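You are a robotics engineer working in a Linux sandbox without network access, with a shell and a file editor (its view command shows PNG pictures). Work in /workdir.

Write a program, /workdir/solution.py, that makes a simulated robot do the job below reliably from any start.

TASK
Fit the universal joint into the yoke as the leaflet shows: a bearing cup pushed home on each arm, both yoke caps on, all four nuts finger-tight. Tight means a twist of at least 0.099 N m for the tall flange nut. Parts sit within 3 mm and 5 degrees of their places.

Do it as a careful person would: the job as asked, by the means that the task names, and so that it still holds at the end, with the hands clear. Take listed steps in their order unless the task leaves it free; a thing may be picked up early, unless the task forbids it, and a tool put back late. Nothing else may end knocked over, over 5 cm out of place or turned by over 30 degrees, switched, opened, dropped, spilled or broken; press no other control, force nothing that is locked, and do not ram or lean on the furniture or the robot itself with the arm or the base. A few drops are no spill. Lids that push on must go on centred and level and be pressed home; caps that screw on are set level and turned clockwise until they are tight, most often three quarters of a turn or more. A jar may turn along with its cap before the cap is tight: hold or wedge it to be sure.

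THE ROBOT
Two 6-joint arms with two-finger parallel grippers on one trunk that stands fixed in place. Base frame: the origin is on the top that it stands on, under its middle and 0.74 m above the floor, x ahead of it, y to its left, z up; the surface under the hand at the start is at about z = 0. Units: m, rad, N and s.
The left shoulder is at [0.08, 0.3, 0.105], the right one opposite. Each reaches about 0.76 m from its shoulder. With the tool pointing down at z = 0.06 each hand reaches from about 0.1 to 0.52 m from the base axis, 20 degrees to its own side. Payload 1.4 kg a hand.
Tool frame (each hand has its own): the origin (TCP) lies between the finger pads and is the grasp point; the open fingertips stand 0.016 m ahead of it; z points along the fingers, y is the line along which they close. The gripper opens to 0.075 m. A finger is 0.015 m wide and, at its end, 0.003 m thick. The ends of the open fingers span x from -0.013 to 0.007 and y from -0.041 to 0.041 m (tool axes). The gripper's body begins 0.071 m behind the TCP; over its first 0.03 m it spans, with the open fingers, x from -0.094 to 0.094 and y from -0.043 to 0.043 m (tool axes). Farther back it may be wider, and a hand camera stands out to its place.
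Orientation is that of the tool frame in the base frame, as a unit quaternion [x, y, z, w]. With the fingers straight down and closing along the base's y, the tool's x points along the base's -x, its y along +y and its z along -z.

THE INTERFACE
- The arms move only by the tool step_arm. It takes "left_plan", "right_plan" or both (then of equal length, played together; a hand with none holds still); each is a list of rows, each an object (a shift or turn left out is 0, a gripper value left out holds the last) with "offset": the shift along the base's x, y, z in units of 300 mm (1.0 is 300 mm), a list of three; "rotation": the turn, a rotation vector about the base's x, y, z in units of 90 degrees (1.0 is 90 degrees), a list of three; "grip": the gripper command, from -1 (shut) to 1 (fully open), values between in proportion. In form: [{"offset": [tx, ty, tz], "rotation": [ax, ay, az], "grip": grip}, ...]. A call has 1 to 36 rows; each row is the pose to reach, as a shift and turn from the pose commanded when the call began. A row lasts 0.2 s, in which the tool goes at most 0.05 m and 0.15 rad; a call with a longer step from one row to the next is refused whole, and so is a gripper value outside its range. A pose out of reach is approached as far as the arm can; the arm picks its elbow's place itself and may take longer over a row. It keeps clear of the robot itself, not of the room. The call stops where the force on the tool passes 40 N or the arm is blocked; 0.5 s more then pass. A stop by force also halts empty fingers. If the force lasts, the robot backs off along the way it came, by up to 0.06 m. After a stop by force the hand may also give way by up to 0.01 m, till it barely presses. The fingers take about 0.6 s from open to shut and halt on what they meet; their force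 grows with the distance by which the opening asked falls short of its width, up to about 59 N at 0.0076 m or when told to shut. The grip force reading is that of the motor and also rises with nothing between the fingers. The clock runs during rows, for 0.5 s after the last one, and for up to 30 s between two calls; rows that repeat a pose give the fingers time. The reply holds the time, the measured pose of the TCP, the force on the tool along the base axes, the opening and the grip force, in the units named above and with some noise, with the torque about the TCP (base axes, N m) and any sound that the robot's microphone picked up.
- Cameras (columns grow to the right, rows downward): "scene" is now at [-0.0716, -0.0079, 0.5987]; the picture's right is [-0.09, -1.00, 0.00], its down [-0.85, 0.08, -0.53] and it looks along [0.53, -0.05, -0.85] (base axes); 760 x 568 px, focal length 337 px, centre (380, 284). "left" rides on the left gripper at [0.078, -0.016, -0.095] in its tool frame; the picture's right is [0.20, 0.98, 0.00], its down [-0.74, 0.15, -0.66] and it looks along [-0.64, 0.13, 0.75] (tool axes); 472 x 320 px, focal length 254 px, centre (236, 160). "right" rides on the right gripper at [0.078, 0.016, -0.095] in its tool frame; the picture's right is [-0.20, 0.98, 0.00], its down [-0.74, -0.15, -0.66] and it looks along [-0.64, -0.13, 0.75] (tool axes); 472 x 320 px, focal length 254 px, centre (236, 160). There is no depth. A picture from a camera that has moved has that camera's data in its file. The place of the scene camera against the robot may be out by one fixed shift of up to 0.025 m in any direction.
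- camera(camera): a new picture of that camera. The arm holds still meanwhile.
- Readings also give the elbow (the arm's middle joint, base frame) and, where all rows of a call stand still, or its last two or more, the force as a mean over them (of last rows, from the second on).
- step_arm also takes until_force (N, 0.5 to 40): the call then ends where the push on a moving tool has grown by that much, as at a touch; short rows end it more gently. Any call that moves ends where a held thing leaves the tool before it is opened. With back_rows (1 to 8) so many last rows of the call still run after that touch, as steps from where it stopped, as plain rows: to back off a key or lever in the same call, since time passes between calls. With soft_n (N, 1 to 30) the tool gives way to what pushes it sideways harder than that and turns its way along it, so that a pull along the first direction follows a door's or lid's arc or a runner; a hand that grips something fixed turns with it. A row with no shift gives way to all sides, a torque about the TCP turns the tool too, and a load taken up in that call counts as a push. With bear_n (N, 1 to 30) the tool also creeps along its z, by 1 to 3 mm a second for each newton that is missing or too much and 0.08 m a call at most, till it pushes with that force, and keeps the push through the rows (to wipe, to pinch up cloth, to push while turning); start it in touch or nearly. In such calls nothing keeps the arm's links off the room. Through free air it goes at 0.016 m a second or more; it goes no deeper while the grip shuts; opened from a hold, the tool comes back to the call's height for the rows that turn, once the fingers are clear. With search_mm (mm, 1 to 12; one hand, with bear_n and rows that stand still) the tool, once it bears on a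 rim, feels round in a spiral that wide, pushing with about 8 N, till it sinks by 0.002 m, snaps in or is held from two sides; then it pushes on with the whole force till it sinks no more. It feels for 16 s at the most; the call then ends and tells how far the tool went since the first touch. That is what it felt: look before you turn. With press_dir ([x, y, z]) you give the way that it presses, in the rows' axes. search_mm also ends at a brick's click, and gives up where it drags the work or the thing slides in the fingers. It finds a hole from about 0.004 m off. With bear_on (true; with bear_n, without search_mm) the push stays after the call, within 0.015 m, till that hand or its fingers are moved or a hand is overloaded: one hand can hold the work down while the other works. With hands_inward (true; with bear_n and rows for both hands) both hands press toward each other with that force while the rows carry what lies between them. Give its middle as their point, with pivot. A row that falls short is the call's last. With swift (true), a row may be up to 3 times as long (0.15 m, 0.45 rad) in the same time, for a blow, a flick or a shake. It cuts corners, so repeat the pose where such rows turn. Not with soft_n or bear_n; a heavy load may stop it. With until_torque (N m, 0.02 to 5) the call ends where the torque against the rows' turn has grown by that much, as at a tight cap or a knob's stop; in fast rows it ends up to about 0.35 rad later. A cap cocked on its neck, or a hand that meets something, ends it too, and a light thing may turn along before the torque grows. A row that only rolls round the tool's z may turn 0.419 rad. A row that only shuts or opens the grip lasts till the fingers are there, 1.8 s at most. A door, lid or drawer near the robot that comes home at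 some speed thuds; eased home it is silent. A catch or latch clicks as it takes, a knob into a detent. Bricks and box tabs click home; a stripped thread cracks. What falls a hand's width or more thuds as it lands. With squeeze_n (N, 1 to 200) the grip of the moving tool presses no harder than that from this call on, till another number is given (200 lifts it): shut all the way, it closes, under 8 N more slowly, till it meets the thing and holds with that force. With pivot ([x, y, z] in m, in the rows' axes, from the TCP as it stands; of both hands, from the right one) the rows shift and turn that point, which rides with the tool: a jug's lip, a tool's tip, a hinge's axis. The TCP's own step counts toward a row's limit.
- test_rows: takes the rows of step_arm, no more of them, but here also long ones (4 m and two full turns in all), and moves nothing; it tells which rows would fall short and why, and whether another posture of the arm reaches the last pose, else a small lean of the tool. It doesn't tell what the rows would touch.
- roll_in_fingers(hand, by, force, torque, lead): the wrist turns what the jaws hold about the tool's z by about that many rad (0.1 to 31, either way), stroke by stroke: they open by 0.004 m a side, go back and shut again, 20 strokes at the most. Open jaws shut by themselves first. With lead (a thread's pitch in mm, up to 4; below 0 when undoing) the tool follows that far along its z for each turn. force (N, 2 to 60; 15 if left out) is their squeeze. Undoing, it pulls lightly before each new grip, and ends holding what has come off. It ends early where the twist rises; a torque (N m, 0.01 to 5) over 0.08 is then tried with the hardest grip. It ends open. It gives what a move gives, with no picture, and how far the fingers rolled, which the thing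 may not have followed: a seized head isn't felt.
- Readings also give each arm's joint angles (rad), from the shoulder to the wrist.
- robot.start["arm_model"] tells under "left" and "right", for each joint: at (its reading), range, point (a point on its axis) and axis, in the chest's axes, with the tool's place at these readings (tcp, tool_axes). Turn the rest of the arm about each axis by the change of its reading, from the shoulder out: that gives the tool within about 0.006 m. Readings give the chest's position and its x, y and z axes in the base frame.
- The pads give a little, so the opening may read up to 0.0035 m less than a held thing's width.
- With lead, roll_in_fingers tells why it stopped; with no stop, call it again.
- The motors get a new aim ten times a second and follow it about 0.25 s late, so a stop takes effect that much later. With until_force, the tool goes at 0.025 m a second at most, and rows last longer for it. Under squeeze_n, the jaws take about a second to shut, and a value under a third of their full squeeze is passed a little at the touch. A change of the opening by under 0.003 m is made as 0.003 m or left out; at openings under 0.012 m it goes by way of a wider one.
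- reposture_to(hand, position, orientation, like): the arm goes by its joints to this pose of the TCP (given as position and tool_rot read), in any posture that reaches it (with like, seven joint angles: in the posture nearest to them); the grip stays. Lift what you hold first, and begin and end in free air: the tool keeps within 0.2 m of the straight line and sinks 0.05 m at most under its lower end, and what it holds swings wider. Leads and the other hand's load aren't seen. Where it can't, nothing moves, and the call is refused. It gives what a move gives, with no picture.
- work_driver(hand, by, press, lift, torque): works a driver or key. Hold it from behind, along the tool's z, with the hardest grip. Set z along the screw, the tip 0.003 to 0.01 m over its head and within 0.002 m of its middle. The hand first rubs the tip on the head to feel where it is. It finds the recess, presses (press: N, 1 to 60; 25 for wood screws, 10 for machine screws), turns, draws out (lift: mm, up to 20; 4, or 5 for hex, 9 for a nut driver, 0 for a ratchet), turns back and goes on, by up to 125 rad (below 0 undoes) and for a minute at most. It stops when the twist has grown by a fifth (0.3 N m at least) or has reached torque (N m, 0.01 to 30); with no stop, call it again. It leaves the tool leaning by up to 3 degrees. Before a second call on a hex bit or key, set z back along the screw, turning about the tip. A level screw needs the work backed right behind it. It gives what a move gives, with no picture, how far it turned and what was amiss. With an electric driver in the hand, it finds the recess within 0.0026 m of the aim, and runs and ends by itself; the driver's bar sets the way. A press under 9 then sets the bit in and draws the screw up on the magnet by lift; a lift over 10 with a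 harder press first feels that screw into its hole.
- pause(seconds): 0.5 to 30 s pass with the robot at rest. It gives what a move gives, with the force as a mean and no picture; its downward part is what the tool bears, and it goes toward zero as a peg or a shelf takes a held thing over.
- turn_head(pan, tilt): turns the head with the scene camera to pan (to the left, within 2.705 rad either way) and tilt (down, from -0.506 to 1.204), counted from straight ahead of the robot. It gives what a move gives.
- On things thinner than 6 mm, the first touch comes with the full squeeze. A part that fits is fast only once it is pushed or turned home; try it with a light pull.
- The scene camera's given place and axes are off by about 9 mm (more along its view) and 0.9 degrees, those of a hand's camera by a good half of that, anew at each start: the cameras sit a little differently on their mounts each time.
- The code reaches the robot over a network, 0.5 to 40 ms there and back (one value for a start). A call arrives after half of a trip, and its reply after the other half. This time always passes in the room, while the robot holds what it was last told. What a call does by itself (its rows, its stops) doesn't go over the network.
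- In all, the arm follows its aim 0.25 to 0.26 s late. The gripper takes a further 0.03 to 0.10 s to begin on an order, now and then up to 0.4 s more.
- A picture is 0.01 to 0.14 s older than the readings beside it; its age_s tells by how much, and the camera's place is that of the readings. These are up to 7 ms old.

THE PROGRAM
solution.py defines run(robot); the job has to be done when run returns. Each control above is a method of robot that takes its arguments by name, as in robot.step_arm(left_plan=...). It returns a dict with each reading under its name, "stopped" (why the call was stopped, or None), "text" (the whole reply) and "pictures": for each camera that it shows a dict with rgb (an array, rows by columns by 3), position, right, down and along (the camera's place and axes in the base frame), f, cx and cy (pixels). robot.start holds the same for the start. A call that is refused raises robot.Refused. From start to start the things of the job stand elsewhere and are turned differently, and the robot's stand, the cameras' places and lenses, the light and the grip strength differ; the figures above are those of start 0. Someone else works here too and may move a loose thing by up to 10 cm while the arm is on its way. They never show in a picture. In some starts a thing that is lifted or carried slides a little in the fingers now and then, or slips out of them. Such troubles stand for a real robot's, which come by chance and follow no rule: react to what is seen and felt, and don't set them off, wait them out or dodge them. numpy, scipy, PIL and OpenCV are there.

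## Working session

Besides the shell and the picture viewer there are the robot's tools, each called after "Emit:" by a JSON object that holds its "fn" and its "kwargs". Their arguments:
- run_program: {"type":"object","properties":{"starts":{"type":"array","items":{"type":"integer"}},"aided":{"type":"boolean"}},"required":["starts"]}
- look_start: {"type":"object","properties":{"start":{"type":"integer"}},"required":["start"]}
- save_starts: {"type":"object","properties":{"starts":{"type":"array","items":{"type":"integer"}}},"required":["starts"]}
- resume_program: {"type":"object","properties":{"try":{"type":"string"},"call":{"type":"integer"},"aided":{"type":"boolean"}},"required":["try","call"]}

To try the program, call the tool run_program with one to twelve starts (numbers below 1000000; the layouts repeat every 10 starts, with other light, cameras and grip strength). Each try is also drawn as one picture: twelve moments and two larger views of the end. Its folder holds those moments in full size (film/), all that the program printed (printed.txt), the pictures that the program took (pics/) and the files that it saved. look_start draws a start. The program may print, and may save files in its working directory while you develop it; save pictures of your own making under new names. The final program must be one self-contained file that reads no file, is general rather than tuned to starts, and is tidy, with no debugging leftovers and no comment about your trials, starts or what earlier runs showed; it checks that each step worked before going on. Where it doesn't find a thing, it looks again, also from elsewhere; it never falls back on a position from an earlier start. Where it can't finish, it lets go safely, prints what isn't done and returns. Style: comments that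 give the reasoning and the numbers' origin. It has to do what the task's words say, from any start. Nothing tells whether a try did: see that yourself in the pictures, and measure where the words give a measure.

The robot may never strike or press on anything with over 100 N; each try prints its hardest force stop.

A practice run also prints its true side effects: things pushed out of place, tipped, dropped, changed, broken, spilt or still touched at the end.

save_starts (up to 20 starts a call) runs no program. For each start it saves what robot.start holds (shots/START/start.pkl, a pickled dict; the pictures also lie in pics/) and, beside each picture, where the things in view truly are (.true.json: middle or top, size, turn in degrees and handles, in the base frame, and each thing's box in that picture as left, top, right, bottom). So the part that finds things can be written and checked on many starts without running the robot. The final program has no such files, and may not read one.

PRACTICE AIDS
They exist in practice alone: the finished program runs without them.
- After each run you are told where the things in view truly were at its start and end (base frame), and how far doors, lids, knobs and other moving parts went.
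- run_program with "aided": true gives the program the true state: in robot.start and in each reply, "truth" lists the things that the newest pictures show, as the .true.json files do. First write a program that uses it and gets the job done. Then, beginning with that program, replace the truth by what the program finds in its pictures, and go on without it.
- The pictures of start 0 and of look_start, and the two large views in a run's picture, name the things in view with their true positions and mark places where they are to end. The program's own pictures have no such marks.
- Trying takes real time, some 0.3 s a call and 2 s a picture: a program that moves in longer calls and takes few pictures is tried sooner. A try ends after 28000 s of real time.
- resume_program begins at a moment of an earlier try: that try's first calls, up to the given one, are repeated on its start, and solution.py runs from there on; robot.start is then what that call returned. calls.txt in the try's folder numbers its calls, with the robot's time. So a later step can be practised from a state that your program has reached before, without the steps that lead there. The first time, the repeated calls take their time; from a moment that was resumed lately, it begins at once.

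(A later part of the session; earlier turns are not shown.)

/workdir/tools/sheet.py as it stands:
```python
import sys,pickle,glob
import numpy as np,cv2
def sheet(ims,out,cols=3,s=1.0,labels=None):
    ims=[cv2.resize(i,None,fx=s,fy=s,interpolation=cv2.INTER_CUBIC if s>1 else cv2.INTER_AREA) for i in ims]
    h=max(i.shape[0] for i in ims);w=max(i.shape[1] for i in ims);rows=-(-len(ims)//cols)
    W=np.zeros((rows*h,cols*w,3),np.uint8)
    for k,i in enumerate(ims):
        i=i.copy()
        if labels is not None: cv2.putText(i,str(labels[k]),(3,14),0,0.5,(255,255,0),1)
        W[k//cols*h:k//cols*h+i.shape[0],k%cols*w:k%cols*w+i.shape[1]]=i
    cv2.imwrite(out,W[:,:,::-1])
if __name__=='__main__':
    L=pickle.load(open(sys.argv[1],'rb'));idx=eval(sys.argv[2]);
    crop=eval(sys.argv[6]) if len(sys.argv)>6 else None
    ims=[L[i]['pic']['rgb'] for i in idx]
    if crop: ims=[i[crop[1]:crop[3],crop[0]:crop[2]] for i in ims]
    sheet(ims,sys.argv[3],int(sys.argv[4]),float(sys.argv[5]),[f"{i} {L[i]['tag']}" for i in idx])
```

```bash
cd /workdir && cat src/vision.py src/kinds.py
```

```text
# ---------------------------------------------------------------- pictures

# Tints as (log red/blue, log green/the other two), counted from the bench's green: that takes
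# out each camera's colour cast, and being ratios they do not change in a shadow.
TINTS = {"green": (0, 0), "wood": (0.52, -0.13), "yellow": (1.53, 0.32), "blue": (-0.45, -0.13),
         "brown": (0.45, -0.23), "red": (1.45, -0.55), "grey": (0.12, -0.18)}
BALL = unit(np.delete(grid(*[(-1, 0, 1)] * 3), 13, axis=0))     # 26 points of a unit ball


class Match:
    """A shape's pose in a picture, the share of its edge points that were found, and how many were in view."""

    def __init__(self, place, share, count):
        self.place, self.share, self.count = place, share, count


class Picture:
    def __init__(self, shot, bench_tint=None):
        self.smooth = cv2.GaussianBlur(shot["rgb"].astype(np.float32), (0, 0), 0.6)
        self.f, self.centre = shot["f"], np.array([shot["cx"], shot["cy"]]) - 0.5
        self.extent = np.array(self.smooth.shape[1::-1])
        u, _, v = np.linalg.svd(np.array([shot["right"], shot["down"], shot["along"]]).T)
        self.told = pose(shot["position"], u @ v)
        self.camera = self.told
        self.in_front = []      # (shape, pose in the camera's frame) of the camera's own fingers
        logs = np.log(self.smooth + 4)
        tint = np.dstack([logs[..., 0] - logs[..., 2], logs[..., 1] - (logs[..., 0] + logs[..., 2]) / 2])
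        self.light = self.smooth.mean(2)
        bench = (tint[..., 1] > 0.13) & (np.abs(tint[..., 0] + 0.05) < 0.3) & (self.light > 40)
        if bench.mean() > 0.1:
            bench_tint = (np.median(tint[bench], axis=0), float(np.median(self.light[bench])))
        self.bench_tint = bench_tint or (np.array([-0.05, 0.19]), 90.0)
        self.tint = (tint - self.bench_tint[0]).astype(np.float32)
        self.light /= self.bench_tint[1]
        self._maps = {}

    def seen_from(self, camera):
        """The same picture, with nothing known to be in front, as if taken from another pose."""
        other = copy.copy(self)
        other.camera, other.in_front = camera, []
        return other

    def project(self, points):
        q = carry(inverse(self.camera), points)
        return q[..., :2] / np.maximum(q[..., 2:], 0.005) * self.f + self.centre

    def rays(self, pixels):
        flat = (np.asarray(pixels, float) - self.centre) / self.f
        return np.concatenate([flat, np.ones_like(flat[..., :1])], -1) @ self.camera[:3, :3].T

    def on_level(self, pixels, height):
        """Where the rays through these pixels meet a level plane."""
        rays = self.rays(pixels)
        return self.camera[:3, 3] + rays * (height - self.camera[2, 3]) / np.minimum(rays[..., 2:], -0.02)

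    def inside(self, pixels, border=3):
        return ((pixels > border) & (pixels < self.extent - 1 - border)).all(-1)

    def visible(self, points, others=()):
        """Which points are in the picture and behind neither the fingers nor the other things."""
        seen = self.inside(self.project(points)) & (carry(inverse(self.camera), points)[:, 2] > 0.02)
        for shape, place in self.fingers() + list(others):
            back, index = inverse(place), np.flatnonzero(seen)
            seen[index] = ~shape.hides(carry(back, self.camera[:3, 3]), carry(back, points[index]), 0.6 * MM)
        return seen

    def cover(self, solids=(), berth=0.0, balls=()):
        """Which pixels are covered by these (shape, pose), grown by the berth, or by these (centre, radius)."""
        mask, back = np.zeros(self.light.shape, np.uint8), inverse(self.camera)
        hulls = [carry(place, corners)[:, None] + berth * BALL for shape, place in solids for corners, _ in shape.pieces]
        for hull in hulls + [centre + radius * BALL for centre, radius in balls]:
            hull = hull.reshape(-1, 3)
            if carry(back, hull)[:, 2].max() > 0.02:
                cv2.fillConvexPoly(mask, cv2.convexHull(self.project(hull).round().astype(np.int32)), 1)
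        return mask > 0

    def fingers(self):
        return [(shape, self.camera @ T) for shape, T in self.in_front]

    def trace(self, shape, place, others=()):
        """The visible edge points of a shape: weights, places, pixels and normals in the picture."""
        eye = carry(inverse(place), self.camera[:3, 3])
        local = shape.outline(eye)
        index = np.flatnonzero(~shape.hides(eye, local, -0.3 * MM))
        index = index[self.visible(carry(place, local[index]), others)]
        points = carry(place, local[index])
        pixels = self.project(points)
        along = self.project(points + 1e-4 * shape.tangents[index] @ place[:3, :3].T) - pixels
        # Edges that fall on one line of the picture are to count once. Points lie about 2.5 mm apart.
        flat = (pixels * size(eye) / self.f / (2 * MM)).astype(np.float32)
        crowd = np.exp(-(flat[:, :1] - flat[:, 0]) ** 2 - (flat[:, 1:] - flat[:, 1]) ** 2).sum(1)
        return shape.weights[index] / np.maximum(crowd / 1.5, 1), points, pixels, unit(along[:, ::-1] * [1, -1])

    def nearest_edges(self, pixels, normals, reach):
        """For each point: how far along its normal a colour step lies (pixels), and how clear it is."""
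        steps = np.arange(-reach - 1, reach + 1.01, 0.5)
        line = pixels[:, None] + steps[:, None] * normals[:, None]
        side = normals[:, None, ::-1] * [1, -1]
        colours = sum(cv2.remap(self.smooth, (line + k * side).astype(np.float32), None, cv2.INTER_CUBIC,
                                borderMode=cv2.BORDER_REPLICATE) for k in (-1, 0, 1)) / 3
        slope = np.linalg.norm(colours[:, 2:] - colours[:, :-2], axis=2)
        middle, steps = slope[:, 1:-1], steps[2:-2]
        clear = middle / (middle + 6 + 0.08 * colours[:, 2:-2].mean(2))
        peak = (middle > slope[:, :-2]) & (middle >= slope[:, 2:])
        merit = peak * clear * np.exp(-0.5 * (steps / (0.6 * reach)) ** 2)
        rows, k = np.arange(len(pixels)), merit.argmax(1)
        a, b, c = slope[rows, k], slope[rows, k + 1], slope[rows, k + 2]
        found = merit[rows, k] > 0
        return found * (steps[k] + 0.25 * (a - c) / np.minimum(a - 2 * b + c, -1e-6)), found * clear[rows, k]

    def fit(self, pieces, start, expected, firmness, others=(), reaches=(4, 3, 2, 2)):
        """Move a rigid group of (shape, pose in the group) till its edges lie on the picture's.

        Beside the edges, the expected pose pulls with the given firmness.
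        """
        place, share, count = start, 0.0, 0
        for reach in reaches:
            placed = [(shape, place @ T) for shape, T in pieces]
            traces = [self.trace(*one, placed[:k] + placed[k + 1:] + list(others)) for k, one in enumerate(placed)]
            weights, points, pixels, normals = (np.concatenate(column) for column in zip(*traces))
            if len(points) < 12:
                return Match(start, 0.0, 0)
            offsets, clear = self.nearest_edges(pixels, normals, reach)
            q = carry(inverse(self.camera), points)
            push = (np.c_[normals, -(normals * q[:, :2]).sum(1) / q[:, 2]] * self.f / q[:, 2:]) @ self.camera[:3, :3].T
            slopes = np.c_[push, np.cross(points - place[:3, 3], push)]
            step, pull = np.zeros(6), firmness @ gap(place, expected)
            for _ in range(5):
                left = offsets - slopes @ step
                trust = weights * clear ** 2 / (1 + (left / (0.2 * reach)) ** 2) / (0.25 * reach) ** 2
                step = np.linalg.solve(slopes.T @ (slopes * trust[:, None]) + firmness, slopes.T @ (trust * offsets) + pull)
            place, count = nudged(place, step), len(points)
            share = float(np.average((np.abs(left) < 0.8) & (clear > 0.2), weights=weights))
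        return Match(place, share, count)

    def shows_through(self, shape, place, others):
        """The share of the edges behind a part that show all the same: about 0.8 if it isn't there."""
        back, shown = inverse(place), [0.5] * 4
        for k, other in enumerate(others):
            _, points, pixels, normals = self.trace(*other, others[:k] + others[k + 1:])
            behind = shape.hides(carry(back, self.camera[:3, 3]), carry(back, points), -MM)
            if behind.any():
                offsets, clear = self.nearest_edges(pixels[behind], normals[behind], 2)
                shown += list((np.abs(offsets) < 1) & (clear > 0.2))
        return float(np.mean(shown))

    def like(self, name, slack=1.0):
        """From 1 to 0: how near each pixel's tint is to a named one."""
        a, b = TINTS[name]
        spread = slack * (0.09 + 0.25 * abs(a)), slack * (0.055 + 0.2 * abs(b))
        return np.exp(-0.5 * (((self.tint[..., 0] - a) / spread[0]) ** 2 + ((self.tint[..., 1] - b) / spread[1]) ** 2))

    def map(self, name):
        """From 1 to below 0: how well each pixel suits a colour, or an edge in one of 8 directions."""
        if name not in self._maps:
            if name in range(8):
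                gx, gy = (cv2.Sobel(self.smooth, cv2.CV_32F, *d) / 8 for d in ((1, 0), (0, 1)))
                xx, xy, yy = (gx * gx).sum(2), (gx * gy).sum(2), (gy * gy).sum(2)
                slope, angle = np.sqrt(xx + yy), 0.5 * np.arctan2(2 * xy, xx - yy)
                clear = slope / (slope + 6 + 0.08 * self.smooth.mean(2))
                for k in range(8):      # 0.27 is the mean of the eighth power of a cosine
                    aligned = clear * (np.cos(angle - k * math.pi / 8) ** 8 - 0.27)
                    self._maps[k] = cv2.GaussianBlur(aligned.astype(np.float32), (0, 0), 0.8)
                return self._maps[name]
            if name == "ground":
                value = np.max([self.like(n) for n in ("green", "wood", "blue")], 0) * np.clip(self.light / 0.3, 0, 1)
            elif name == "dark":
                value = np.clip((0.65 - self.light) / 0.25, 0, 1) * self.like("grey", 2.2)
            elif name == "dull":
                value = np.maximum(np.clip((1.2 - self.light) / 0.35, 0, 1) * self.like("grey", 1.5), self.map("dark") + 0.5)
            elif name == "bright":
                value = np.clip((self.light - 0.7) / 0.5, 0, 1) * self.like("grey", 1.6) * (1 - self.like("green"))
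            else:
                value = self.like(name)
            self._maps[name] = (value - 0.5).astype(np.float32)
        return self._maps[name]

    def template(self, pieces, place, others=(), alone=False):
        """What the picture should show of a group: (map, pixel, weight), the weights adding up to 1 or 2.

        Alone: bench, board or plate should show all round it.
        """
        placed = [(shape, place @ T) for shape, T in pieces]
        edges, colours, rim = [], [], []
        for k, (shape, T) in enumerate(placed):
            rest = placed[:k] + placed[k + 1:] + list(others)
            weights, points, pixels, normals = self.trace(shape, T, rest)
            directions = np.round(np.arctan2(normals[:, 1], normals[:, 0]) / (math.pi / 8)).astype(int) % 8
            edges += zip(directions.tolist(), pixels, weights)
            eye = carry(inverse(T), self.camera[:3, 3])
            spots = carry(T, shape.spots)
            seen = ~shape.hides(eye, shape.spots + 0.3 * MM * unit(eye - shape.spots), -0.2 * MM) & self.visible(spots, rest)
            colours += [(name, pixel, 1.0) for name, pixel, ok in zip(shape.spot_colours, self.project(spots), seen) if ok]
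            if alone and len(points):
                beside = np.vstack([pixels[::3] + way * 3 * normals[::3] for way in (1, -1)])
                far = self.camera[:3, 3] + unit(self.rays(beside)) * (size(eye) + 0.05)
                free = ~shape.hides(eye, carry(inverse(T), far), 2 * size(eye) / self.f) & self.visible(far, rest)
                rim += [("ground", pixel, 1.0) for pixel in beside[free]]
        if len(edges) < 12:
            return []
        return [(name, pixel, share * weight / sum(entry[2] for entry in group))
                for group, share in ((edges, 1.0), (colours, 0.35), (rim, 0.3)) for name, pixel, weight in group]

    def slide(self, template, radius):
        """The best score of a template within so many pixels of where it is, and the shift to there."""
        span = 2 * radius + 1
        scores, padded = np.zeros((span, span), np.float32), {}
        for name, pixel, weight in template:
            if name not in padded:
                padded[name] = np.pad(self.map(name), radius)
            x, y = int(pixel[0] + 0.5), int(pixel[1] + 0.5)
            scores += np.float32(weight) * padded[name][y:y + span, x:x + span]
        y, x = np.unravel_index(scores.argmax(), scores.shape)
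        return float(scores[y, x]), np.array([x - radius, y - radius])

    def search(self, pieces, places, radius, others=(), alone=False, level=True):
        """Slide a group about each of the places; (score, pose), best first.

        Level: it keeps its height, else its distance from the camera.
        """
        results = []
        for place in places:
            template = self.template(pieces, place, others, alone)
            if template:
                score, shift = self.slide(template, radius)
                middle = np.mean([pixel for _, pixel, _ in template], axis=0)
                if level:
                    moved = np.diff(self.on_level([middle, middle + shift], place[2, 3]), axis=0)[0]
                else:
                    moved = np.diff(self.rays([middle, middle + shift]), axis=0)[0] * carry(inverse(self.camera), place[:3, 3])[2]
                results.append((score, pose(moved) @ place))
        return sorted(results, key=lambda result: -result[0])


def single(shape):
    return [(shape, np.eye(4))]


def in_the_way(solids, point, eyes, margin):
    """For each eye: how many of the (shape, pose), grown by the margin, hide the point from it."""
    return sum(shape.hides(carry(inverse(place), point), carry(inverse(place), eyes), margin) for shape, place in solids)


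# ---------------------------------------------------------------- how the parts lie and are held

SIGHT = np.array([-0.6, 0, 0.8])        # from a hand's camera to its fingertips, in the tool's axes


def hanging(yaw, pitch=0.0):
    """Axes of a tool that points down, its camera looking toward yaw; pitch leans the fingers that way."""
    return turn(yaw * EZ) @ turn(-pitch * EY) @ np.diag([-1.0, 1, -1])


def finger_points(width):
    one = FINGER_SKIN + width / 2 * EY
    return np.vstack([one, one * [1, -1, 1]])


class Grasps:
    """Poses of the tool in a part's frame, the part's width between the pads, and what speaks against each."""

    def __init__(self, entries):
        self.poses, self.widths, self.costs = (np.array(column, float) for column in zip(*entries))

    def tilted(self, angle):
        """The same with the part turned about the line between the pads."""
        return Grasps(zip([spin(angle * T[:3, 1]) @ T for T in self.poses], self.widths, self.costs))


def pinches(yaw, contacts, pitches=range(0, 360, 10), spots=((0, 12), (3.5, 12.6), (-3.5, 12.6))):
    """Tool poses that put a spot of the pads, 3 to 4 mm inside their edge, on a point of the part."""
    return [pose(np.array(contact) * MM - axes @ (x, 0, z) * MM, axes) for contact in contacts for x, z in spots
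            for axes in (hanging(yaw * DEG, pitch * DEG) for pitch in pitches)]


def on_pads(tool, first, last):
    """How many mm of a part's x axis, between two marks, lie well inside the pads."""
    x, _, z = carry(inverse(tool), np.outer(np.arange(first, last + 0.1, 0.2), EX) * MM).T / MM
    return 0.2 * np.sum((np.abs(x) < 6) & (z < 14.8))


def cup_grasps():
    """The pads touch a cup along a line, which has to be long enough even where the hand is a millimetre off.

    A cup that the camera sees end on shows poorly how it sits in the fingers.
    """
    for T in pinches(0, [(x, 0, 0) for x in (-6.3, -4.5, -2, 3)]):
        covered = on_pads(T, 1 - CUP_HALF, CUP_HALF - CUP_SEAL)
        if covered > 3.9:
            end_on = abs(T[0, :3] @ SIGHT) > math.cos(22 * DEG)
            yield T, 2 * CUP_RADIUS * MM, 6 / covered - 0.4 + 0.8 * end_on


def cap_grasps():
    """Across the bridge or a leg; or end to end, which leaves the fingers only 4 mm a side to spare.

    A cap that the camera sees end on, or that is held far from its middle, shows poorly how it sits.
    """
    for x, z, cost in ((0, 6.3, 0.0), (19, 3, 0.15), (-19, 3, 0.15)):
        for T in pinches(0, [(x, 0, z)]):
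            yield T, 16 * MM, cost + 1.2 * (T[0, :3] @ SIGHT) ** 8
    for T in pinches(90, [(0, 0, 0)]):
        yield T, 66 * MM, 0.8


def nut_grasps():
    """By two flats, or less well by two corners; 1.5 mm above the middle the tips stay off the flange.

    One that lies on its side can also be carried into the open by its two ends.
    """
    for yaw, width, cost in ((0, 13, 0.0), (90, 15, 1.0)):
        for T in pinches(yaw, [(0, 0, 1.5)]):
            yield T, width * MM, cost + 0.3 * (1 + T[2, 2])
    for side in (1, -1):
        for T in pinches(0, [(0, 0, 0)], range(0, 60, 10), [(0, 12), (4.5, 12.6), (-4.5, 12.6)]):
            yield spin(side * 90 * DEG * EX) @ T, NUT_HEIGHT * MM, 0.3


def spider_grasps():
    """Only a leaning pad's corner gets down to the hub between two arms.

    Held by an arm, it may droop. There the fingers have to stay off the shoulder, which is thicker up to 24 mm out.
    """
    shoulder = grid((18, 22, 25.5), [0], (-4, 0, 4)) * MM
    for T in pinches(0, [(x, 0, 0) for x in (32.5, 34.5, 36.5)], spots=[(0, 11)]):
        covered = on_pads(T, 24, ARM_END - 1.6)
        if covered > 7 and FINGERS[1].distance(carry(inverse(T), shoulder) + 0.0015 * EY).min() > 0:
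            yield T, 16 * MM, 20 / covered
    for pitch in (35, 40, 45):
        for T in pinches(45, [(-0.7, -0.7, 3)], [pitch], [(7, 15.8)]):
            yield T, 34 * MM, abs(pitch - 40) / 20


def pushes():
    """Poses of the shut fingers with their tips, and nothing else, against the plane x = 0 from behind."""
    skin = finger_points(0)
    for lean, azimuth, twist in grid((0, 20, 40, 55, 65, 80), range(0, 360, 30), range(0, 360, 30)) * DEG:
        axes = turn(azimuth * EX) @ hanging(0, math.pi / 2 - lean) @ turn(twist * EZ)
        points = skin @ axes.T
        foremost = points[:, 0] > points[:, 0].max() - 0.5 * MM
        if skin[foremost, 2].min() > 15 * MM:
            yield pose(-points[foremost].mean(0), axes)


def shoves():
    """Poses of the shut fingers with their tips over the origin and their lowest point on the plane z = 0."""
    for yaw, pitch, lean in grid(range(0, 360, 15), range(-40, 61, 10), range(-45, 46, 15)) * DEG:
        tool = pose(axes=hanging(yaw, pitch) @ turn(lean * EX)) @ pose(-FINGER_SKIN[0] * EZ)
        yield pose(-carry(tool, finger_points(0))[:, 2].min() * EZ) @ tool


class Kind:
    """A kind of part. Each rest is (turn vector in degrees, height in mm, degrees of yaw after which it repeats).

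    Put down leaning by one of the tilts, half of what would topple it, it still falls on the face meant.
    In the last rest it may be found turned about its own z by one of the rolls.
    """

    def __init__(self, name, count, shape, area, weight, symmetries, rests, tilts, grasps, rolls=()):
        self.name, self.count, self.shape = name, count, shape
        self.weight = weight            # N, from its volume in steel
        self.area = area * MM * MM      # what it covers of the bench
        self.tilts = [0.0] + [sign * tilt * DEG for tilt in tilts for sign in (1, -1)]
        self.symmetries, self.grasps = np.array(symmetries), Grasps(grasps)
        self.rests = [(pose(height * MM * EZ, turn(np.array(vector) * DEG)), period * DEG) for vector, height, period in rests]
        self.looks = self.rests + [(self.rests[-1][0] @ spin(roll * DEG * EZ), self.rests[-1][1]) for roll in rolls]

    def at_rest(self, place):
        """The rest on the bare bench that is nearest to a pose."""
        options = [(rest, place @ symmetry) for rest, _ in self.rests for symmetry in self.symmetries]
        rest, place = max(options, key=lambda option: option[0][2, :3] @ option[1][2, :3])
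        return lying_at(place[:3, 3] * [1, 1, 0], turn_vector(place[:3, :3] @ rest[:3, :3].T)[2]) @ rest


def turns_about(axis, count):
    return [spin(2 * math.pi * k / count * axis) for k in range(count)]


SPIDERS = Kind("spider", 1, SPIDER, 2800, 2.8, [a @ b for a in turns_about(EZ, 4) for b in turns_about(EX, 2)],
               [((0, 0, 0), 12, 90)], [], spider_grasps())
CUPS = Kind("cup", 4, CUP, 700, 0.5, turns_about(EX, 24),
            [((0, 0, 0), CUP_RADIUS, 360), ((0, -90, 0), CUP_HALF, 15), ((0, 90, 0), CUP_HALF, 15)], [17], cup_grasps())
CAPS = Kind("cap", 2, CAP, 1700, 1.0, turns_about(EZ, 2),
            [((0, 0, 0), CAP_HEIGHT / 2, 180), ((180, 0, 0), CAP_HEIGHT / 2, 180), ((90, 0, 0), 8, 360)], [20], cap_grasps())
NUTS = Kind("nut", 4, NUT, 280, 0.1, turns_about(EZ, 6),
            [((0, 0, 0), NUT_HEIGHT / 2, 60), ((180, 0, 0), NUT_HEIGHT / 2, 60), ((93, 0, 0), 7.3, 360)], [15, 28],
            nut_grasps(), rolls=[-20, 20])
KINDS, PUSHES, SHOVES = (SPIDERS, CAPS, CUPS, NUTS), np.array(list(pushes())), np.array(list(shoves()))
```

```bash
cd /workdir && ls runs | tail -50 && grep -h " measure " runs/048_start6[0-3]/log.txt | head -70
```

```text
043_start18
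043_start22
043_start26
043_start37
044_start30
044_start31
044_start33
044_start34
044_start35
044_start39
044_start42
044_start43
044_start47
044_start48
045_start30
046_start30
047_start50
047_start51
047_start52
047_start53
047_start54
047_start55
047_start56
047_start57
047_start58
047_start59
048_start60
048_start61
048_start62
048_start63
048_start64
048_start65
048_start66
048_start67
048_start68
048_start69
048_start70
048_start73
049_start80
049_start81
049_start82
049_start83
049_start84
049_start85
049_start86
049_start87
049_start88
049_start89
049_start90
049_start91
[59]    measure -> [219.2 -128.1 67.5 0.2 0.3 -47.4] (0.2s) off seat[-1.9 0.9 1.5] truth [3 -2 -2] y134.0 t0
[70]    measure -> [219.9 -128.5 67.0 0.5 0.1 -47.6] (0.2s) off seat[-1.1 1.2 1.0] truth [2 -2 -1] y134.0 t0
[169]    measure -> [246.9 -158.9 66.4 0.0 -0.0 134.2] (0.1s) off seat[-7.5 0.4 0.1] truth [2 1 -0] y-134.0 t91
[180]    measure -> [240.9 -152.8 66.6 -0.6 0.3 134.0] (0.1s) off seat[0.7 0.4 0.3] truth [2 1 -1] y-135.0 t90
[223]    measure -> [193.7 -103.3 66.3 0.1 0.4 -46.2] (0.1s) off seat[-5.8 -0.1 0.0] truth [1 0 -0] y-135.0 t90
[233]    measure -> [198.4 -108.4 66.5 -0.0 -0.1 -45.7] (0.1s) off seat[1.0 -0.3 0.2] truth [0 0 -0] y-135.0 t90
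[287]    measure -> [243.2 -107.5 66.4 1.2 0.5 -135.5] (0.1s) off seat[-0.3 -0.7 0.1] truth [2 -1 -0] y135.0 t90
[298]    measure -> [242.8 -107.7 66.4 1.3 0.5 -135.7] (0.2s) off seat[-0.2 -0.6 0.1] truth [1 -0 -0] y135.0 t90
[342]    measure -> [196.5 -152.6 66.3 -0.1 0.1 44.8] (0.1s) off seat[-0.3 0.4 -0.0] truth [2 -0 -0] y-44.0 t90
[354]    measure -> [196.9 -152.8 66.0 -0.1 0.2 44.0] (0.2s) off seat[-0.3 -0.2 -0.3] truth [2 -0 -0] y-45.0 t90
[356]    measure -> [243.1 -153.5 66.2 0.0 -0.0 133.8] (0.2s) off seat[-0.5 -0.2 -0.1] truth [2 0 -0] y-135.0 t90
[358]    measure -> [197.9 -107.0 66.4 0.3 0.6 -46.2] (0.2s) off seat[0.3 -0.1 0.1] truth [1 -0 -0] y-135.0 t90
[360]    measure -> [243.5 -107.5 66.4 -0.8 -0.3 -135.9] (0.2s) off seat[0.3 0.0 0.1] truth [1 0 -0] y135.0 t90
[395]    measure -> [241.4 -154.7 76.3 -0.4 0.4 43.6] (0.2s) off seat[-1.6 0.4 0.8] truth [3 2 -0] y-135.0 t0
[440]    measure -> [196.1 -107.9 76.4 -0.4 0.4 43.2] (0.2s) off seat[-1.7 -0.5 0.9] truth [2 1 -0] y44.0 t0
[498]    measure -> [261.1 -137.5 97.9 0.6 -0.8 -46.5] (0.2s) off seat[0.9 1.6 -1.1] truth [-0 0 1] y105.0 t0
[643]    measure -> [179.8 -124.3 100.7 0.4 0.5 -46.2] (0.2s) off seat[1.0 -1.8 1.7] truth [2 1 -2] y164.0 t0
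[801]    measure -> [227.9 -169.6 97.9 0.6 -0.4 -45.5] (0.1s) off seat[1.0 1.3 -1.1] truth [-0 -0 1] y45.0 t0
[64]    measure -> [223.6 -126.5 66.2 0.4 -0.0 -45.4] (0.2s) off seat[-1.9 0.2 0.2] truth [1 -0 -0] y136.0 t0
[141]    measure -> [251.8 -156.4 66.3 0.4 -0.2 134.0] (0.1s) off seat[-7.7 0.4 -0.0] truth [2 0 -0] y45.0 t90
[152]    measure -> [245.7 -150.3 66.5 -0.6 0.3 133.8] (0.1s) off seat[1.0 0.4 0.2] truth [2 0 -0] y45.0 t90
[226]    measure -> [197.1 -100.3 66.6 0.3 0.7 -45.8] (0.1s) off seat[-7.4 -0.3 0.3] truth [2 0 -1] y-135.0 t90
[237]    measure -> [203.3 -106.2 66.2 0.1 0.3 -45.4] (0.1s) off seat[0.9 -0.2 -0.1] truth [1 0 -0] y-135.0 t90
[308]    measure -> [248.1 -106.0 66.6 -0.1 -0.0 -135.8] (0.1s) off seat[0.0 -0.4 0.3] truth [2 0 -1] y135.0 t90
[319]    measure -> [247.9 -106.1 66.5 1.2 0.5 -134.9] (0.1s) off seat[-0.0 -0.1 0.2] truth [1 0 -0] y135.0 t90
[363]    measure -> [201.3 -151.2 66.6 -0.2 0.4 44.2] (0.2s) off seat[-0.6 0.2 0.3] truth [2 -1 -1] y-45.0 t90
[375]    measure -> [201.9 -151.0 66.0 -0.1 0.2 43.9] (0.2s) off seat[-0.3 -0.1 -0.3] truth [2 -0 -0] y-45.0 t90
[377]    measure -> [248.4 -152.4 66.6 -0.3 0.1 134.2] (0.1s) off seat[-1.4 0.2 0.3] truth [1 0 -1] y45.0 t90
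[379]    measure -> [202.7 -105.3 66.2 -0.0 -0.0 -46.1] (0.1s) off seat[0.3 -0.2 -0.1] truth [1 0 -0] y-135.0 t90
[381]    measure -> [248.4 -105.6 66.4 -0.8 -0.3 -135.6] (0.1s) off seat[0.2 -0.0 0.1] truth [1 1 -0] y135.0 t90
[452]    measure -> [247.5 -151.8 75.0 -0.3 0.3 42.8] (0.2s) off seat[-0.3 0.1 -0.5] truth [1 -0 1] y44.0 t0
[564]    measure -> [200.2 -104.1 76.3 -1.9 0.4 43.9] (0.2s) off seat[-0.9 1.3 0.8] truth [3 -1 -0] y-134.0 t0
[596]    measure -> [266.1 -134.9 98.2 0.7 -0.6 -45.9] (0.3s) off seat[0.8 1.7 -0.8] truth [-0 -0 1] y-76.0 t0
[727]    measure -> [184.9 -121.7 100.5 0.1 0.2 -47.1] (0.3s) off seat[0.6 -1.2 1.5] truth [2 1 -2] y-137.0 t0
[861]    measure -> [233.0 -167.5 97.7 0.5 -0.7 -45.3] (0.2s) off seat[1.1 1.4 -1.3] truth [-0 -0 1] y-15.0 t0
[1051]    measure -> [219.8 -87.4 97.8 0.9 -0.4 -56.0] (0.2s) off seat[0.4 1.7 -1.2] truth [-1 -2 1] y154.0 t0
[1156]    measure -> [248.5 -105.6 66.4 -0.2 -0.1 -135.8] (0.1s) off seat[0.0 -0.0 0.1] truth [1 1 -0] y135.0 t90
[1158]    measure -> [201.8 -151.6 66.5 -0.0 0.1 43.8] (0.1s) off seat[-0.8 -0.4 0.2] truth [2 -0 -1] y-45.0 t90
[55]    measure -> [280.6 -100.6 66.4 0.2 -0.0 -89.6] (0.2s) off seat[-0.8 0.2 0.4] truth [2 0 -0] y0.0 t0
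[117]    measure -> [279.7 -142.8 66.5 0.2 -0.2 89.8] (0.1s) off seat[-9.3 0.9 0.2] truth [2 0 -1] y-1.0 t92
[127]    measure -> [280.2 -132.3 66.3 -0.0 0.0 91.3] (0.1s) off seat[0.7 0.4 0.0] truth [1 -0 -0] y1.0 t90
[188]    measure -> [280.1 -60.1 66.4 -0.1 -0.1 -90.6] (0.1s) off seat[-8.3 -0.1 0.1] truth [1 -0 -0] y179.0 t92
[198]    measure -> [280.4 -70.8 66.5 0.7 0.7 -89.9] (0.1s) off seat[2.0 0.1 0.2] truth [1 0 -0] y180.0 t90
[263]    measure -> [313.5 -101.9 66.5 2.0 -0.0 178.8] (0.1s) off seat[-0.8 -1.2 0.2] truth [1 -2 -0] y89.0 t90
[274]    measure -> [312.3 -101.7 66.3 1.3 0.0 -179.4] (0.2s) off seat[-0.0 -0.3 0.0] truth [1 -1 -0] y90.0 t90
[314]    measure -> [242.8 -102.9 66.3 -0.0 -2.7 0.1] (0.2s) off seat[-5.2 -1.0 0.0] truth [2 0 -0] y-89.0 t95
[325]    measure -> [248.7 -102.6 66.2 0.0 -1.8 -0.6] (0.1s) off seat[0.3 -0.2 -0.1] truth [1 0 -0] y-90.0 t90
[327]    measure -> [280.9 -135.0 66.4 -0.1 0.1 90.6] (0.2s) off seat[-1.0 -0.1 0.1] truth [0 -0 -0] y0.0 t90
[329]    measure -> [280.6 -69.9 66.5 0.5 0.5 -89.9] (0.1s) off seat[0.5 0.1 0.2] truth [1 0 -0] y-180.0 t90
[331]    measure -> [313.5 -101.9 66.5 1.1 0.0 -179.9] (0.2s) off seat[-0.1 0.1 0.2] truth [1 -1 -0] y90.0 t90
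[370]    measure -> [279.1 -133.3 76.5 0.8 1.5 -0.0] (0.3s) off seat[-1.4 1.1 1.0] truth [2 -0 -0] y0.0 t0
[413]    measure -> [279.8 -67.9 75.6 0.0 -0.2 0.5] (0.2s) off seat[-0.4 0.5 0.1] truth [2 -0 0] y0.0 t0
[448]    measure -> [302.8 -135.1 100.5 0.8 0.0 -89.8] (0.2s) off seat[0.8 -0.8 1.5] truth [2 1 -2] y-120.0 t0
[584]    measure -> [256.1 -68.8 99.4 0.7 -0.6 -89.6] (0.3s) off seat[0.3 -1.1 0.4] truth [2 0 -0] y-119.0 t0
[718]    measure -> [255.8 -135.7 100.6 0.7 -0.1 -89.6] (0.3s) off seat[1.1 -1.8 1.6] truth [3 1 -2] y61.0 t0
[928]    measure -> [302.0 -67.5 100.4 0.3 -0.6 -90.4] (0.2s) off seat[-0.8 -1.1 1.4] truth [2 -1 -1] y119.0 t0
[1027]    measure -> [312.7 -101.8 66.3 -4.2 -0.0 -178.3] (0.1s) off seat[0.4 -0.1 -0.0] truth [2 -1 -0] y90.0 t90
[1029]    measure -> [248.4 -103.0 66.6 -0.0 0.9 0.5] (0.1s) off seat[-0.0 -0.9 0.3] truth [1 1 -1] y-90.0 t90
[61]    measure -> [239.3 -182.7 66.1 0.1 0.2 -45.0] (0.2s) off seat[-0.5 -1.0 0.1] truth [0 2 -0] y135.0 t0
[118]    measure -> [267.9 -210.2 66.1 -0.0 0.0 134.2] (0.1s) off seat[-7.5 -0.2 -0.2] truth [-1 2 -0] y45.0 t90
[128]    measure -> [261.4 -204.6 66.6 -0.3 0.1 134.4] (0.1s) off seat[0.9 0.5 0.3] truth [0 2 -1] y45.0 t90
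[187]    measure -> [213.2 -155.3 66.2 0.5 1.2 -44.7] (0.1s) off seat[-6.0 -0.4 -0.1] truth [-1 2 -0] y-135.0 t91
[198]    measure -> [218.2 -160.8 66.4 0.0 0.0 -46.4] (0.1s) off seat[0.7 -0.6 0.1] truth [-1 2 -0] y-135.0 t90
[243]    measure -> [265.3 -158.8 66.3 -0.3 -0.1 -135.7] (0.2s) off seat[-1.9 -0.4 0.0] truth [-1 2 -0] y135.0 t91
[254]    measure -> [263.1 -160.1 66.2 -0.2 -0.1 -135.1] (0.2s) off seat[0.0 -0.5 -0.1] truth [-1 2 -0] y135.0 t90
[294]    measure -> [217.4 -206.5 66.4 0.5 -1.2 44.7] (0.2s) off seat[-0.9 0.4 0.1] truth [0 1 -0] y-45.0 t90
[305]    measure -> [217.7 -205.6 66.1 0.0 -0.0 44.6] (0.1s) off seat[-0.4 0.1 -0.2] truth [-0 2 -0] y-45.0 t90
[307]    measure -> [263.8 -206.5 66.1 0.7 -0.3 134.8] (0.1s) off seat[-0.8 0.3 -0.2] truth [-0 2 -0] y46.0 t90
[309]    measure -> [217.5 -159.9 66.5 0.2 0.5 -45.4] (0.2s) off seat[-0.2 -0.6 0.2] truth [-0 2 -0] y-135.0 t90
[311]    measure -> [264.2 -160.1 66.1 0.8 0.3 -135.5] (0.2s) off seat[-0.0 -0.0 -0.2] truth [-1 3 -0] y135.0 t90
```

```bash
cat /tmp/bash_jobs.1000/2e6ba4e49115/stdout; cd /workdir; cat tools/env.py
```

```text
the cup of the second saddle ok 40 of 40 lengths [(1, 12), (2, 28)] cpu 7.6
the cup of the second free arm ok 40 of 40 lengths [(1, 13), (2, 26), (3, 1)] cpu 4.7

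real	4m13.181s
user	8m0.504s
sys	0m10.156s
the third nut ok 38 of 50 lengths [(1, 11), (2, 24), (3, 3), (6, 12)] cpu 11.8
    48_70 0 [187.4 -271.2 6.5 178.9 -19.6 -0.0] xxxxxx
    48_70 1 [285.0 15.1 6.5 177.9 27.6 0.0] xxxxxx
    48_61 2 [102.8 -100.8 6.5 157.5 -87.2 -0.0] xxxxxx
    48_61 4 [280.5 -77.3 6.5 177.7 -28.9 -0.0] xxxxxx
    48_62 2 [190.1 -65.2 6.5 37.7 176.0 0.0] xxxxxx
    48_64 0 [-19.7 -96.7 6.5 97.1 151.5 0.0] xxxxxx
    48_65 0 [190.3 -48.4 6.5 135.5 118.5 0.0] xxxxxx
    48_65 3 [424.3 218.2 6.5 28.2 177.8 0.0] xxxxxx
    48_67 3 [211.3 64.6 6.5 109.7 -142.7 -0.0] xxxxxx
    48_68 0 [374.1 -188.8 6.5 69.5 -166.0 -0.0] xxxxxx
    48_68 2 [123.5 -164.7 6.5 156.7 88.5 0.0] xxxxxx
    48_68 3 [410.5 -38.6 6.5 40.3 -175.4 -0.0] xxxxxx

real	5m56.158s
user	9m51.268s
sys	0m0.755s
the spider ok 40 of 40 lengths [(1, 40)] cpu 0.1

real	0m2.846s
user	0m4.602s
sys	0m0.183s
import sys,pickle,json,time,glob;sys.path.insert(0,'/workdir/tools')
from sheet import sheet
import os
for _m in ('geo','parts','vision','kinds','arm','bench','plan','scout','job','draw'):
    if os.path.exists(f'/workdir/src/{_m}.py'): exec(compile(open(f'/workdir/src/{_m}.py').read(),f'/workdir/src/{_m}.py','exec'))
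np.set_printoptions(linewidth=200,suppress=True)
```

```bash
cd /workdir && export OMP_NUM_THREADS=1 && diff <(sed -n '/^class Planner/,$p' old/src049/plan.py) /dev/null | cut -c3- | sed -n 1,140p; grep -n "NUT" src/parts.py; ls -la v/walk_*
```

```text
137d0
class Planner:
    """The least risky way of a part to its seat: straight, or by stops on the bench where it is taken anew.

    Stops hand a part over to the other arm, turn it round, or turn it over.
    """

    def __init__(self, room, goal, seat):
        self.room, self.goal, self.kind, self.seat = room, goal, goal.kind, seat
        self.direct = {hand: self.seat_risks(hand, self.kind.grasps).min((0, 2)) for hand in room.hands}
        self.spots = self.stops = None
        self.ahead = self.direct        # for each hand and grasp, the cost still to come

    def risks(self, hand, grasps, place, moves, spare, **options):
        """Risks by move (a level one, of the part at this place), by grasp and by the part's symmetry."""
        holds = place @ self.kind.symmetries @ grasps.poses[:, None]
        lowest = np.min(holds[..., 2, :] @ np.c_[finger_points(0), np.ones(2 * len(FINGER_SKIN))].T, axis=-1)
        slant, body = np.abs(holds[..., 2, 1]), hand.body(0.03)
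        some = (holds[..., 2, 2] < -0.45) & (slant < 0.55) & (lowest > MM + slant * grasps.widths[:, None] / 2)
        some &= np.min(holds[..., 2, :3] @ body[:, :3].T + holds[..., 2, 3:] - body[:, 3], axis=-1) > MM
        widths = np.minimum(grasps.widths + spare, OPENING)[np.nonzero(some)[0]]
        table = np.full((len(moves),) + some.shape, np.inf, np.float32)
        table[:, some] = self.room.risk(hand, np.array(moves)[:, None] @ holds[some], widths, **options)
        return table + 2.5 * slant.astype(np.float32) + grasps.costs[:, None].astype(np.float32) / 2

    def seat_risks(self, hand, grasps):
        """A cup that the camera sees square from the side shows its distance only to 4 mm: too roughly to go on its arm."""
        goal, out = self.goal, self.seat[:3, :3] @ self.goal.way_out
        risks = self.risks(hand, grasps, self.seat, [pose(out * d) for d in (*goal.shorts, goal.lead)], SLACK, without=goal.rejected)
        on_the_way = np.maximum.accumulate(risks[::-1])[:0:-1]
        side_on = np.exp(-(grasps.poses[:, :1, :3] @ SIGHT / 0.25) ** 2) * (self.kind is CUPS)
        return on_the_way + 0.04 * goal.shorts[:, None, None] / MM + 5 * side_on + 0.4 * (not hand.calibrated)

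    def bench_risks(self, hand, grasps, place, without=None):
        """The yoke and what is in it may overhang the fingers' way down, and hide the part from the hand's camera."""
        heights = np.linspace(0, HOVER[2, 3], 4 if size((place - self.seat)[:2, 3]) < 0.12 else 2)
        risks = self.risks(hand, grasps, place, [pose(z * EZ) for z in heights], self.goal.spare(without), without=without).max(0)
        some = np.isfinite(risks)
        eyes = (place @ self.kind.symmetries @ grasps.poses[:, None] @ hand.mount)[some][:, :3, 3]
        risks[some] += 3 * in_the_way(self.room.bench.assembly(), place[:3, 3], eyes, 0.004)
        return risks

    def pick(self, thing, place=None):
        """The grasp to begin with, for a part where it lies or at another place."""
        def best(hand):
            costs = risks[hand] + self.ahead[hand][:, None] + 0.4 * (not hand.calibrated)
            g, s = np.unravel_index(costs.argmin(), costs.shape)
            return Choice(costs[g, s], hand, self.kind.symmetries[s] @ grasps.poses[g], grasps.widths[g])

        grasps, place = self.kind.grasps, thing.place if place is None else place
        risks = {hand: self.bench_risks(hand, grasps, place, thing) for hand in self.room.hands}
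        if cheapest(map(best, self.room.hands)).cost > STOP_COST + 2:
            self.consider_stops()
        return cheapest(map(best, self.room.hands))

    def shove(self, thing, best):
        """A push along the bench after which a part is easier to take, if there is one that beats the best grasp."""
        room, corners, middle = self.room, carry(thing.place, self.kind.shape.corners), thing.place[:3, 3]
        ground, skins, lanes = corners[:, 2].min(), carry_each(SHOVES, finger_points(0)), []
        for way in circle((0, 0, 0), EZ, SHOVE, 24, arc=(-7.5, 352.5)):
            swept = np.maximum(corners, (-9, -9, ground + 0.005)) + np.linspace(0.2, 1, 6)[:, None, None] * way
            if room.bench.distance(swept.reshape(-1, 3), thing).min() + room.leeway > MM:
                nearer = unit(way) @ unit(self.seat[:3, 3] - middle)
                lanes.append((STOP_COST + self.pick(thing, pose(way) @ thing.place).cost - 0.5 * nearer, way))
        for afterwards, way in sorted(lanes, key=lambda lane: lane[0]):
            if afterwards + 0.3 > best.cost:
                break
            # The tips start 4 mm up, and the foremost point of the fingers 6 mm behind the part.
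            ahead = np.where(skins[..., 2] < corners[:, 2].max() - ground, skins @ unit(way), 0).max(1)
            back = ahead[ahead < 0.016, None] + 0.006 - ((corners - middle) @ unit(way)).min()
            tools = SHOVES[ahead < 0.016]
            tools[:, :3, 3] += np.r_[middle[:2], ground + 0.004] - back * unit(way)
            for hand in room.hands:
                risks = room.risk(hand, tools, 0.0) + 50 * (back[:, 0] - back.min()) + 1 + tools[:, 2, 2] + 0.4 * (not hand.calibrated)
                some = np.argsort(risks)[:60]
                later = room.risk(hand, np.array([HOVER, pose(way / 2), pose(way)])[:, None] @ tools[some], 0.0, thing).max(0)
                best = cheapest([best] + [Choice(afterwards + cost, hand, place=tool, short=way)
                                          for cost, tool in zip((risks[some] + later) / 2, tools[some])])
        return best

    def consider_stops(self):
        """Clear spots near the yoke, with each rest and yaw; then the cost to come, over up to three stops."""
        if self.stops is not None:
            return
        bench, grasps = self.room.bench, self.kind.grasps
        spots = bench.cells[::12, ::12][(distance_from(bench.labels != GREEN) > self.kind.shape.reach + 0.022)[::12, ::12]]
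        self.spots = spots[np.argsort(np.linalg.norm(spots - bench.yoke[:3, 3], axis=1))][:36] * [1, 1, 0]
        self.stops = [(rest, np.array([lying_at(spot, yaw) for spot in self.spots for yaw in np.arange(0, period, 30 * DEG)]))
                      for rest, period in self.kind.rests if len(spots)]
        if not self.stops:
            return
        tables = {hand: [self.stop_risks(hand, grasps.tilted(tilt)) + 4 * abs(tilt) for tilt in self.kind.tilts]
                  for hand in self.room.hands}
        for _ in range(3):
            self.onward = np.min([(tables[hand][0] + self.ahead[hand]).min(1) for hand in tables], axis=0) + STOP_COST
            self.ahead = {hand: np.minimum(self.direct[hand], (np.min(tables[hand], 0) + self.onward[:, None]).min(0))
                          for hand in tables}

    def stop_risks(self, hand, grasps):
        """By stop and grasp, for reach alone."""
        return np.concatenate([self.risks(hand, grasps, rest, moves, SPARE, thorough=False).min(2) + 0.3
                               for rest, moves in self.stops])

    def put(self, hand, grasp, width, aside):
        """Where to bring a part that is held: to its seat, or to a stop. Aside: to a stop in any case."""
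        held = Grasps([(grasp, round(width, 3), 0.0)])
        risks = self.seat_risks(hand, held)[:, 0]
        short, s = np.unravel_index(risks.argmin(), risks.shape)
        best = Choice(np.inf if aside else risks[short, s], hand, place=self.kind.symmetries[s], short=self.goal.shorts[short])
        if best.cost > STOP_COST + 1.5:
            self.consider_stops()
        if not self.stops:
            return best
        places = np.concatenate([moves @ rest for rest, moves in self.stops])
        hopes = np.array([self.stop_risks(hand, held.tilted(tilt))[:, 0] + 4 * abs(tilt) for tilt in self.kind.tilts])
        hopes += np.minimum(self.onward, DEAD_COST)
        for tried, index in enumerate(np.argsort(hopes, axis=None)[:150]):     # now with all that stands near
            t, k = np.unravel_index(index, hopes.shape)
            if hopes[t, k] > best.cost - 0.5 - 0.05 * tried:
                break
            tilt = spin(self.kind.tilts[t] * grasp[:3, 1])
            risks = self.bench_risks(hand, held.tilted(self.kind.tilts[t]), places[k])[0] + 4 * abs(self.kind.tilts[t]) + STOP_COST
            if risks.min() < best.cost:
                cost = risks.min() + min(self.pick(Thing(self.kind, places[k])).cost, DEAD_COST)
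                best = cheapest([best, Choice(cost, hand, place=places[k] @ self.kind.symmetries[risks.argmin()] @ tilt)])
        return best if np.isfinite(best.cost) else self.release(hand, grasp, width)

    def release(self, hand, grasp, width):
        """A part that fits no rest as it is held is let go of over a clear spot, with the tips 2 mm above it at the least."""
        choices, width = [], min(width + SPARE, OPENING)
        for yaw, pitch in grid(range(0, 360, 30), range(-30, 46, 15)) * DEG:
            place = pose(axes=hanging(yaw, pitch) @ grasp[:3, :3].T)
            bottom = carry(place, self.kind.shape.corners)[:, 2].min()
            fall = max(bottom - carry(place @ grasp, finger_points(width))[:, 2].min() + 2 * MM, 0)
            places = np.array([pose(spot + (fall - bottom) * EZ) @ place for spot in self.spots])
            risks = self.room.risk(hand, np.array([places, HOVER @ places]) @ grasp, width).max(0)
            choices.append(Choice(DEAD_COST + risks.min() + 0.3 * fall / MM, hand, place=places[risks.argmin()]))
        return cheapest(choices)
10:CAP_HEIGHT, NUT_HEIGHT = 19, 13
115:    s, h = Shape(), NUT_HEIGHT / 2
183:YOKE, SPIDER, CUP, CAP, NUT = yoke_shape(), spider_shape(), cup_shape(), cap_shape(), nut_shape()
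-rw-r--r-- 1 agent agent 23313 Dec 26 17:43 v/walk_cap.pkl
-rw-r--r-- 1 agent agent 16489 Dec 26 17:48 v/walk_cup.pkl
-rw-r--r-- 1 agent agent  9994 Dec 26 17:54 v/walk_nut.pkl
-rw-r--r-- 1 agent agent  7905 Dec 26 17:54 v/walk_spider.pkl
```

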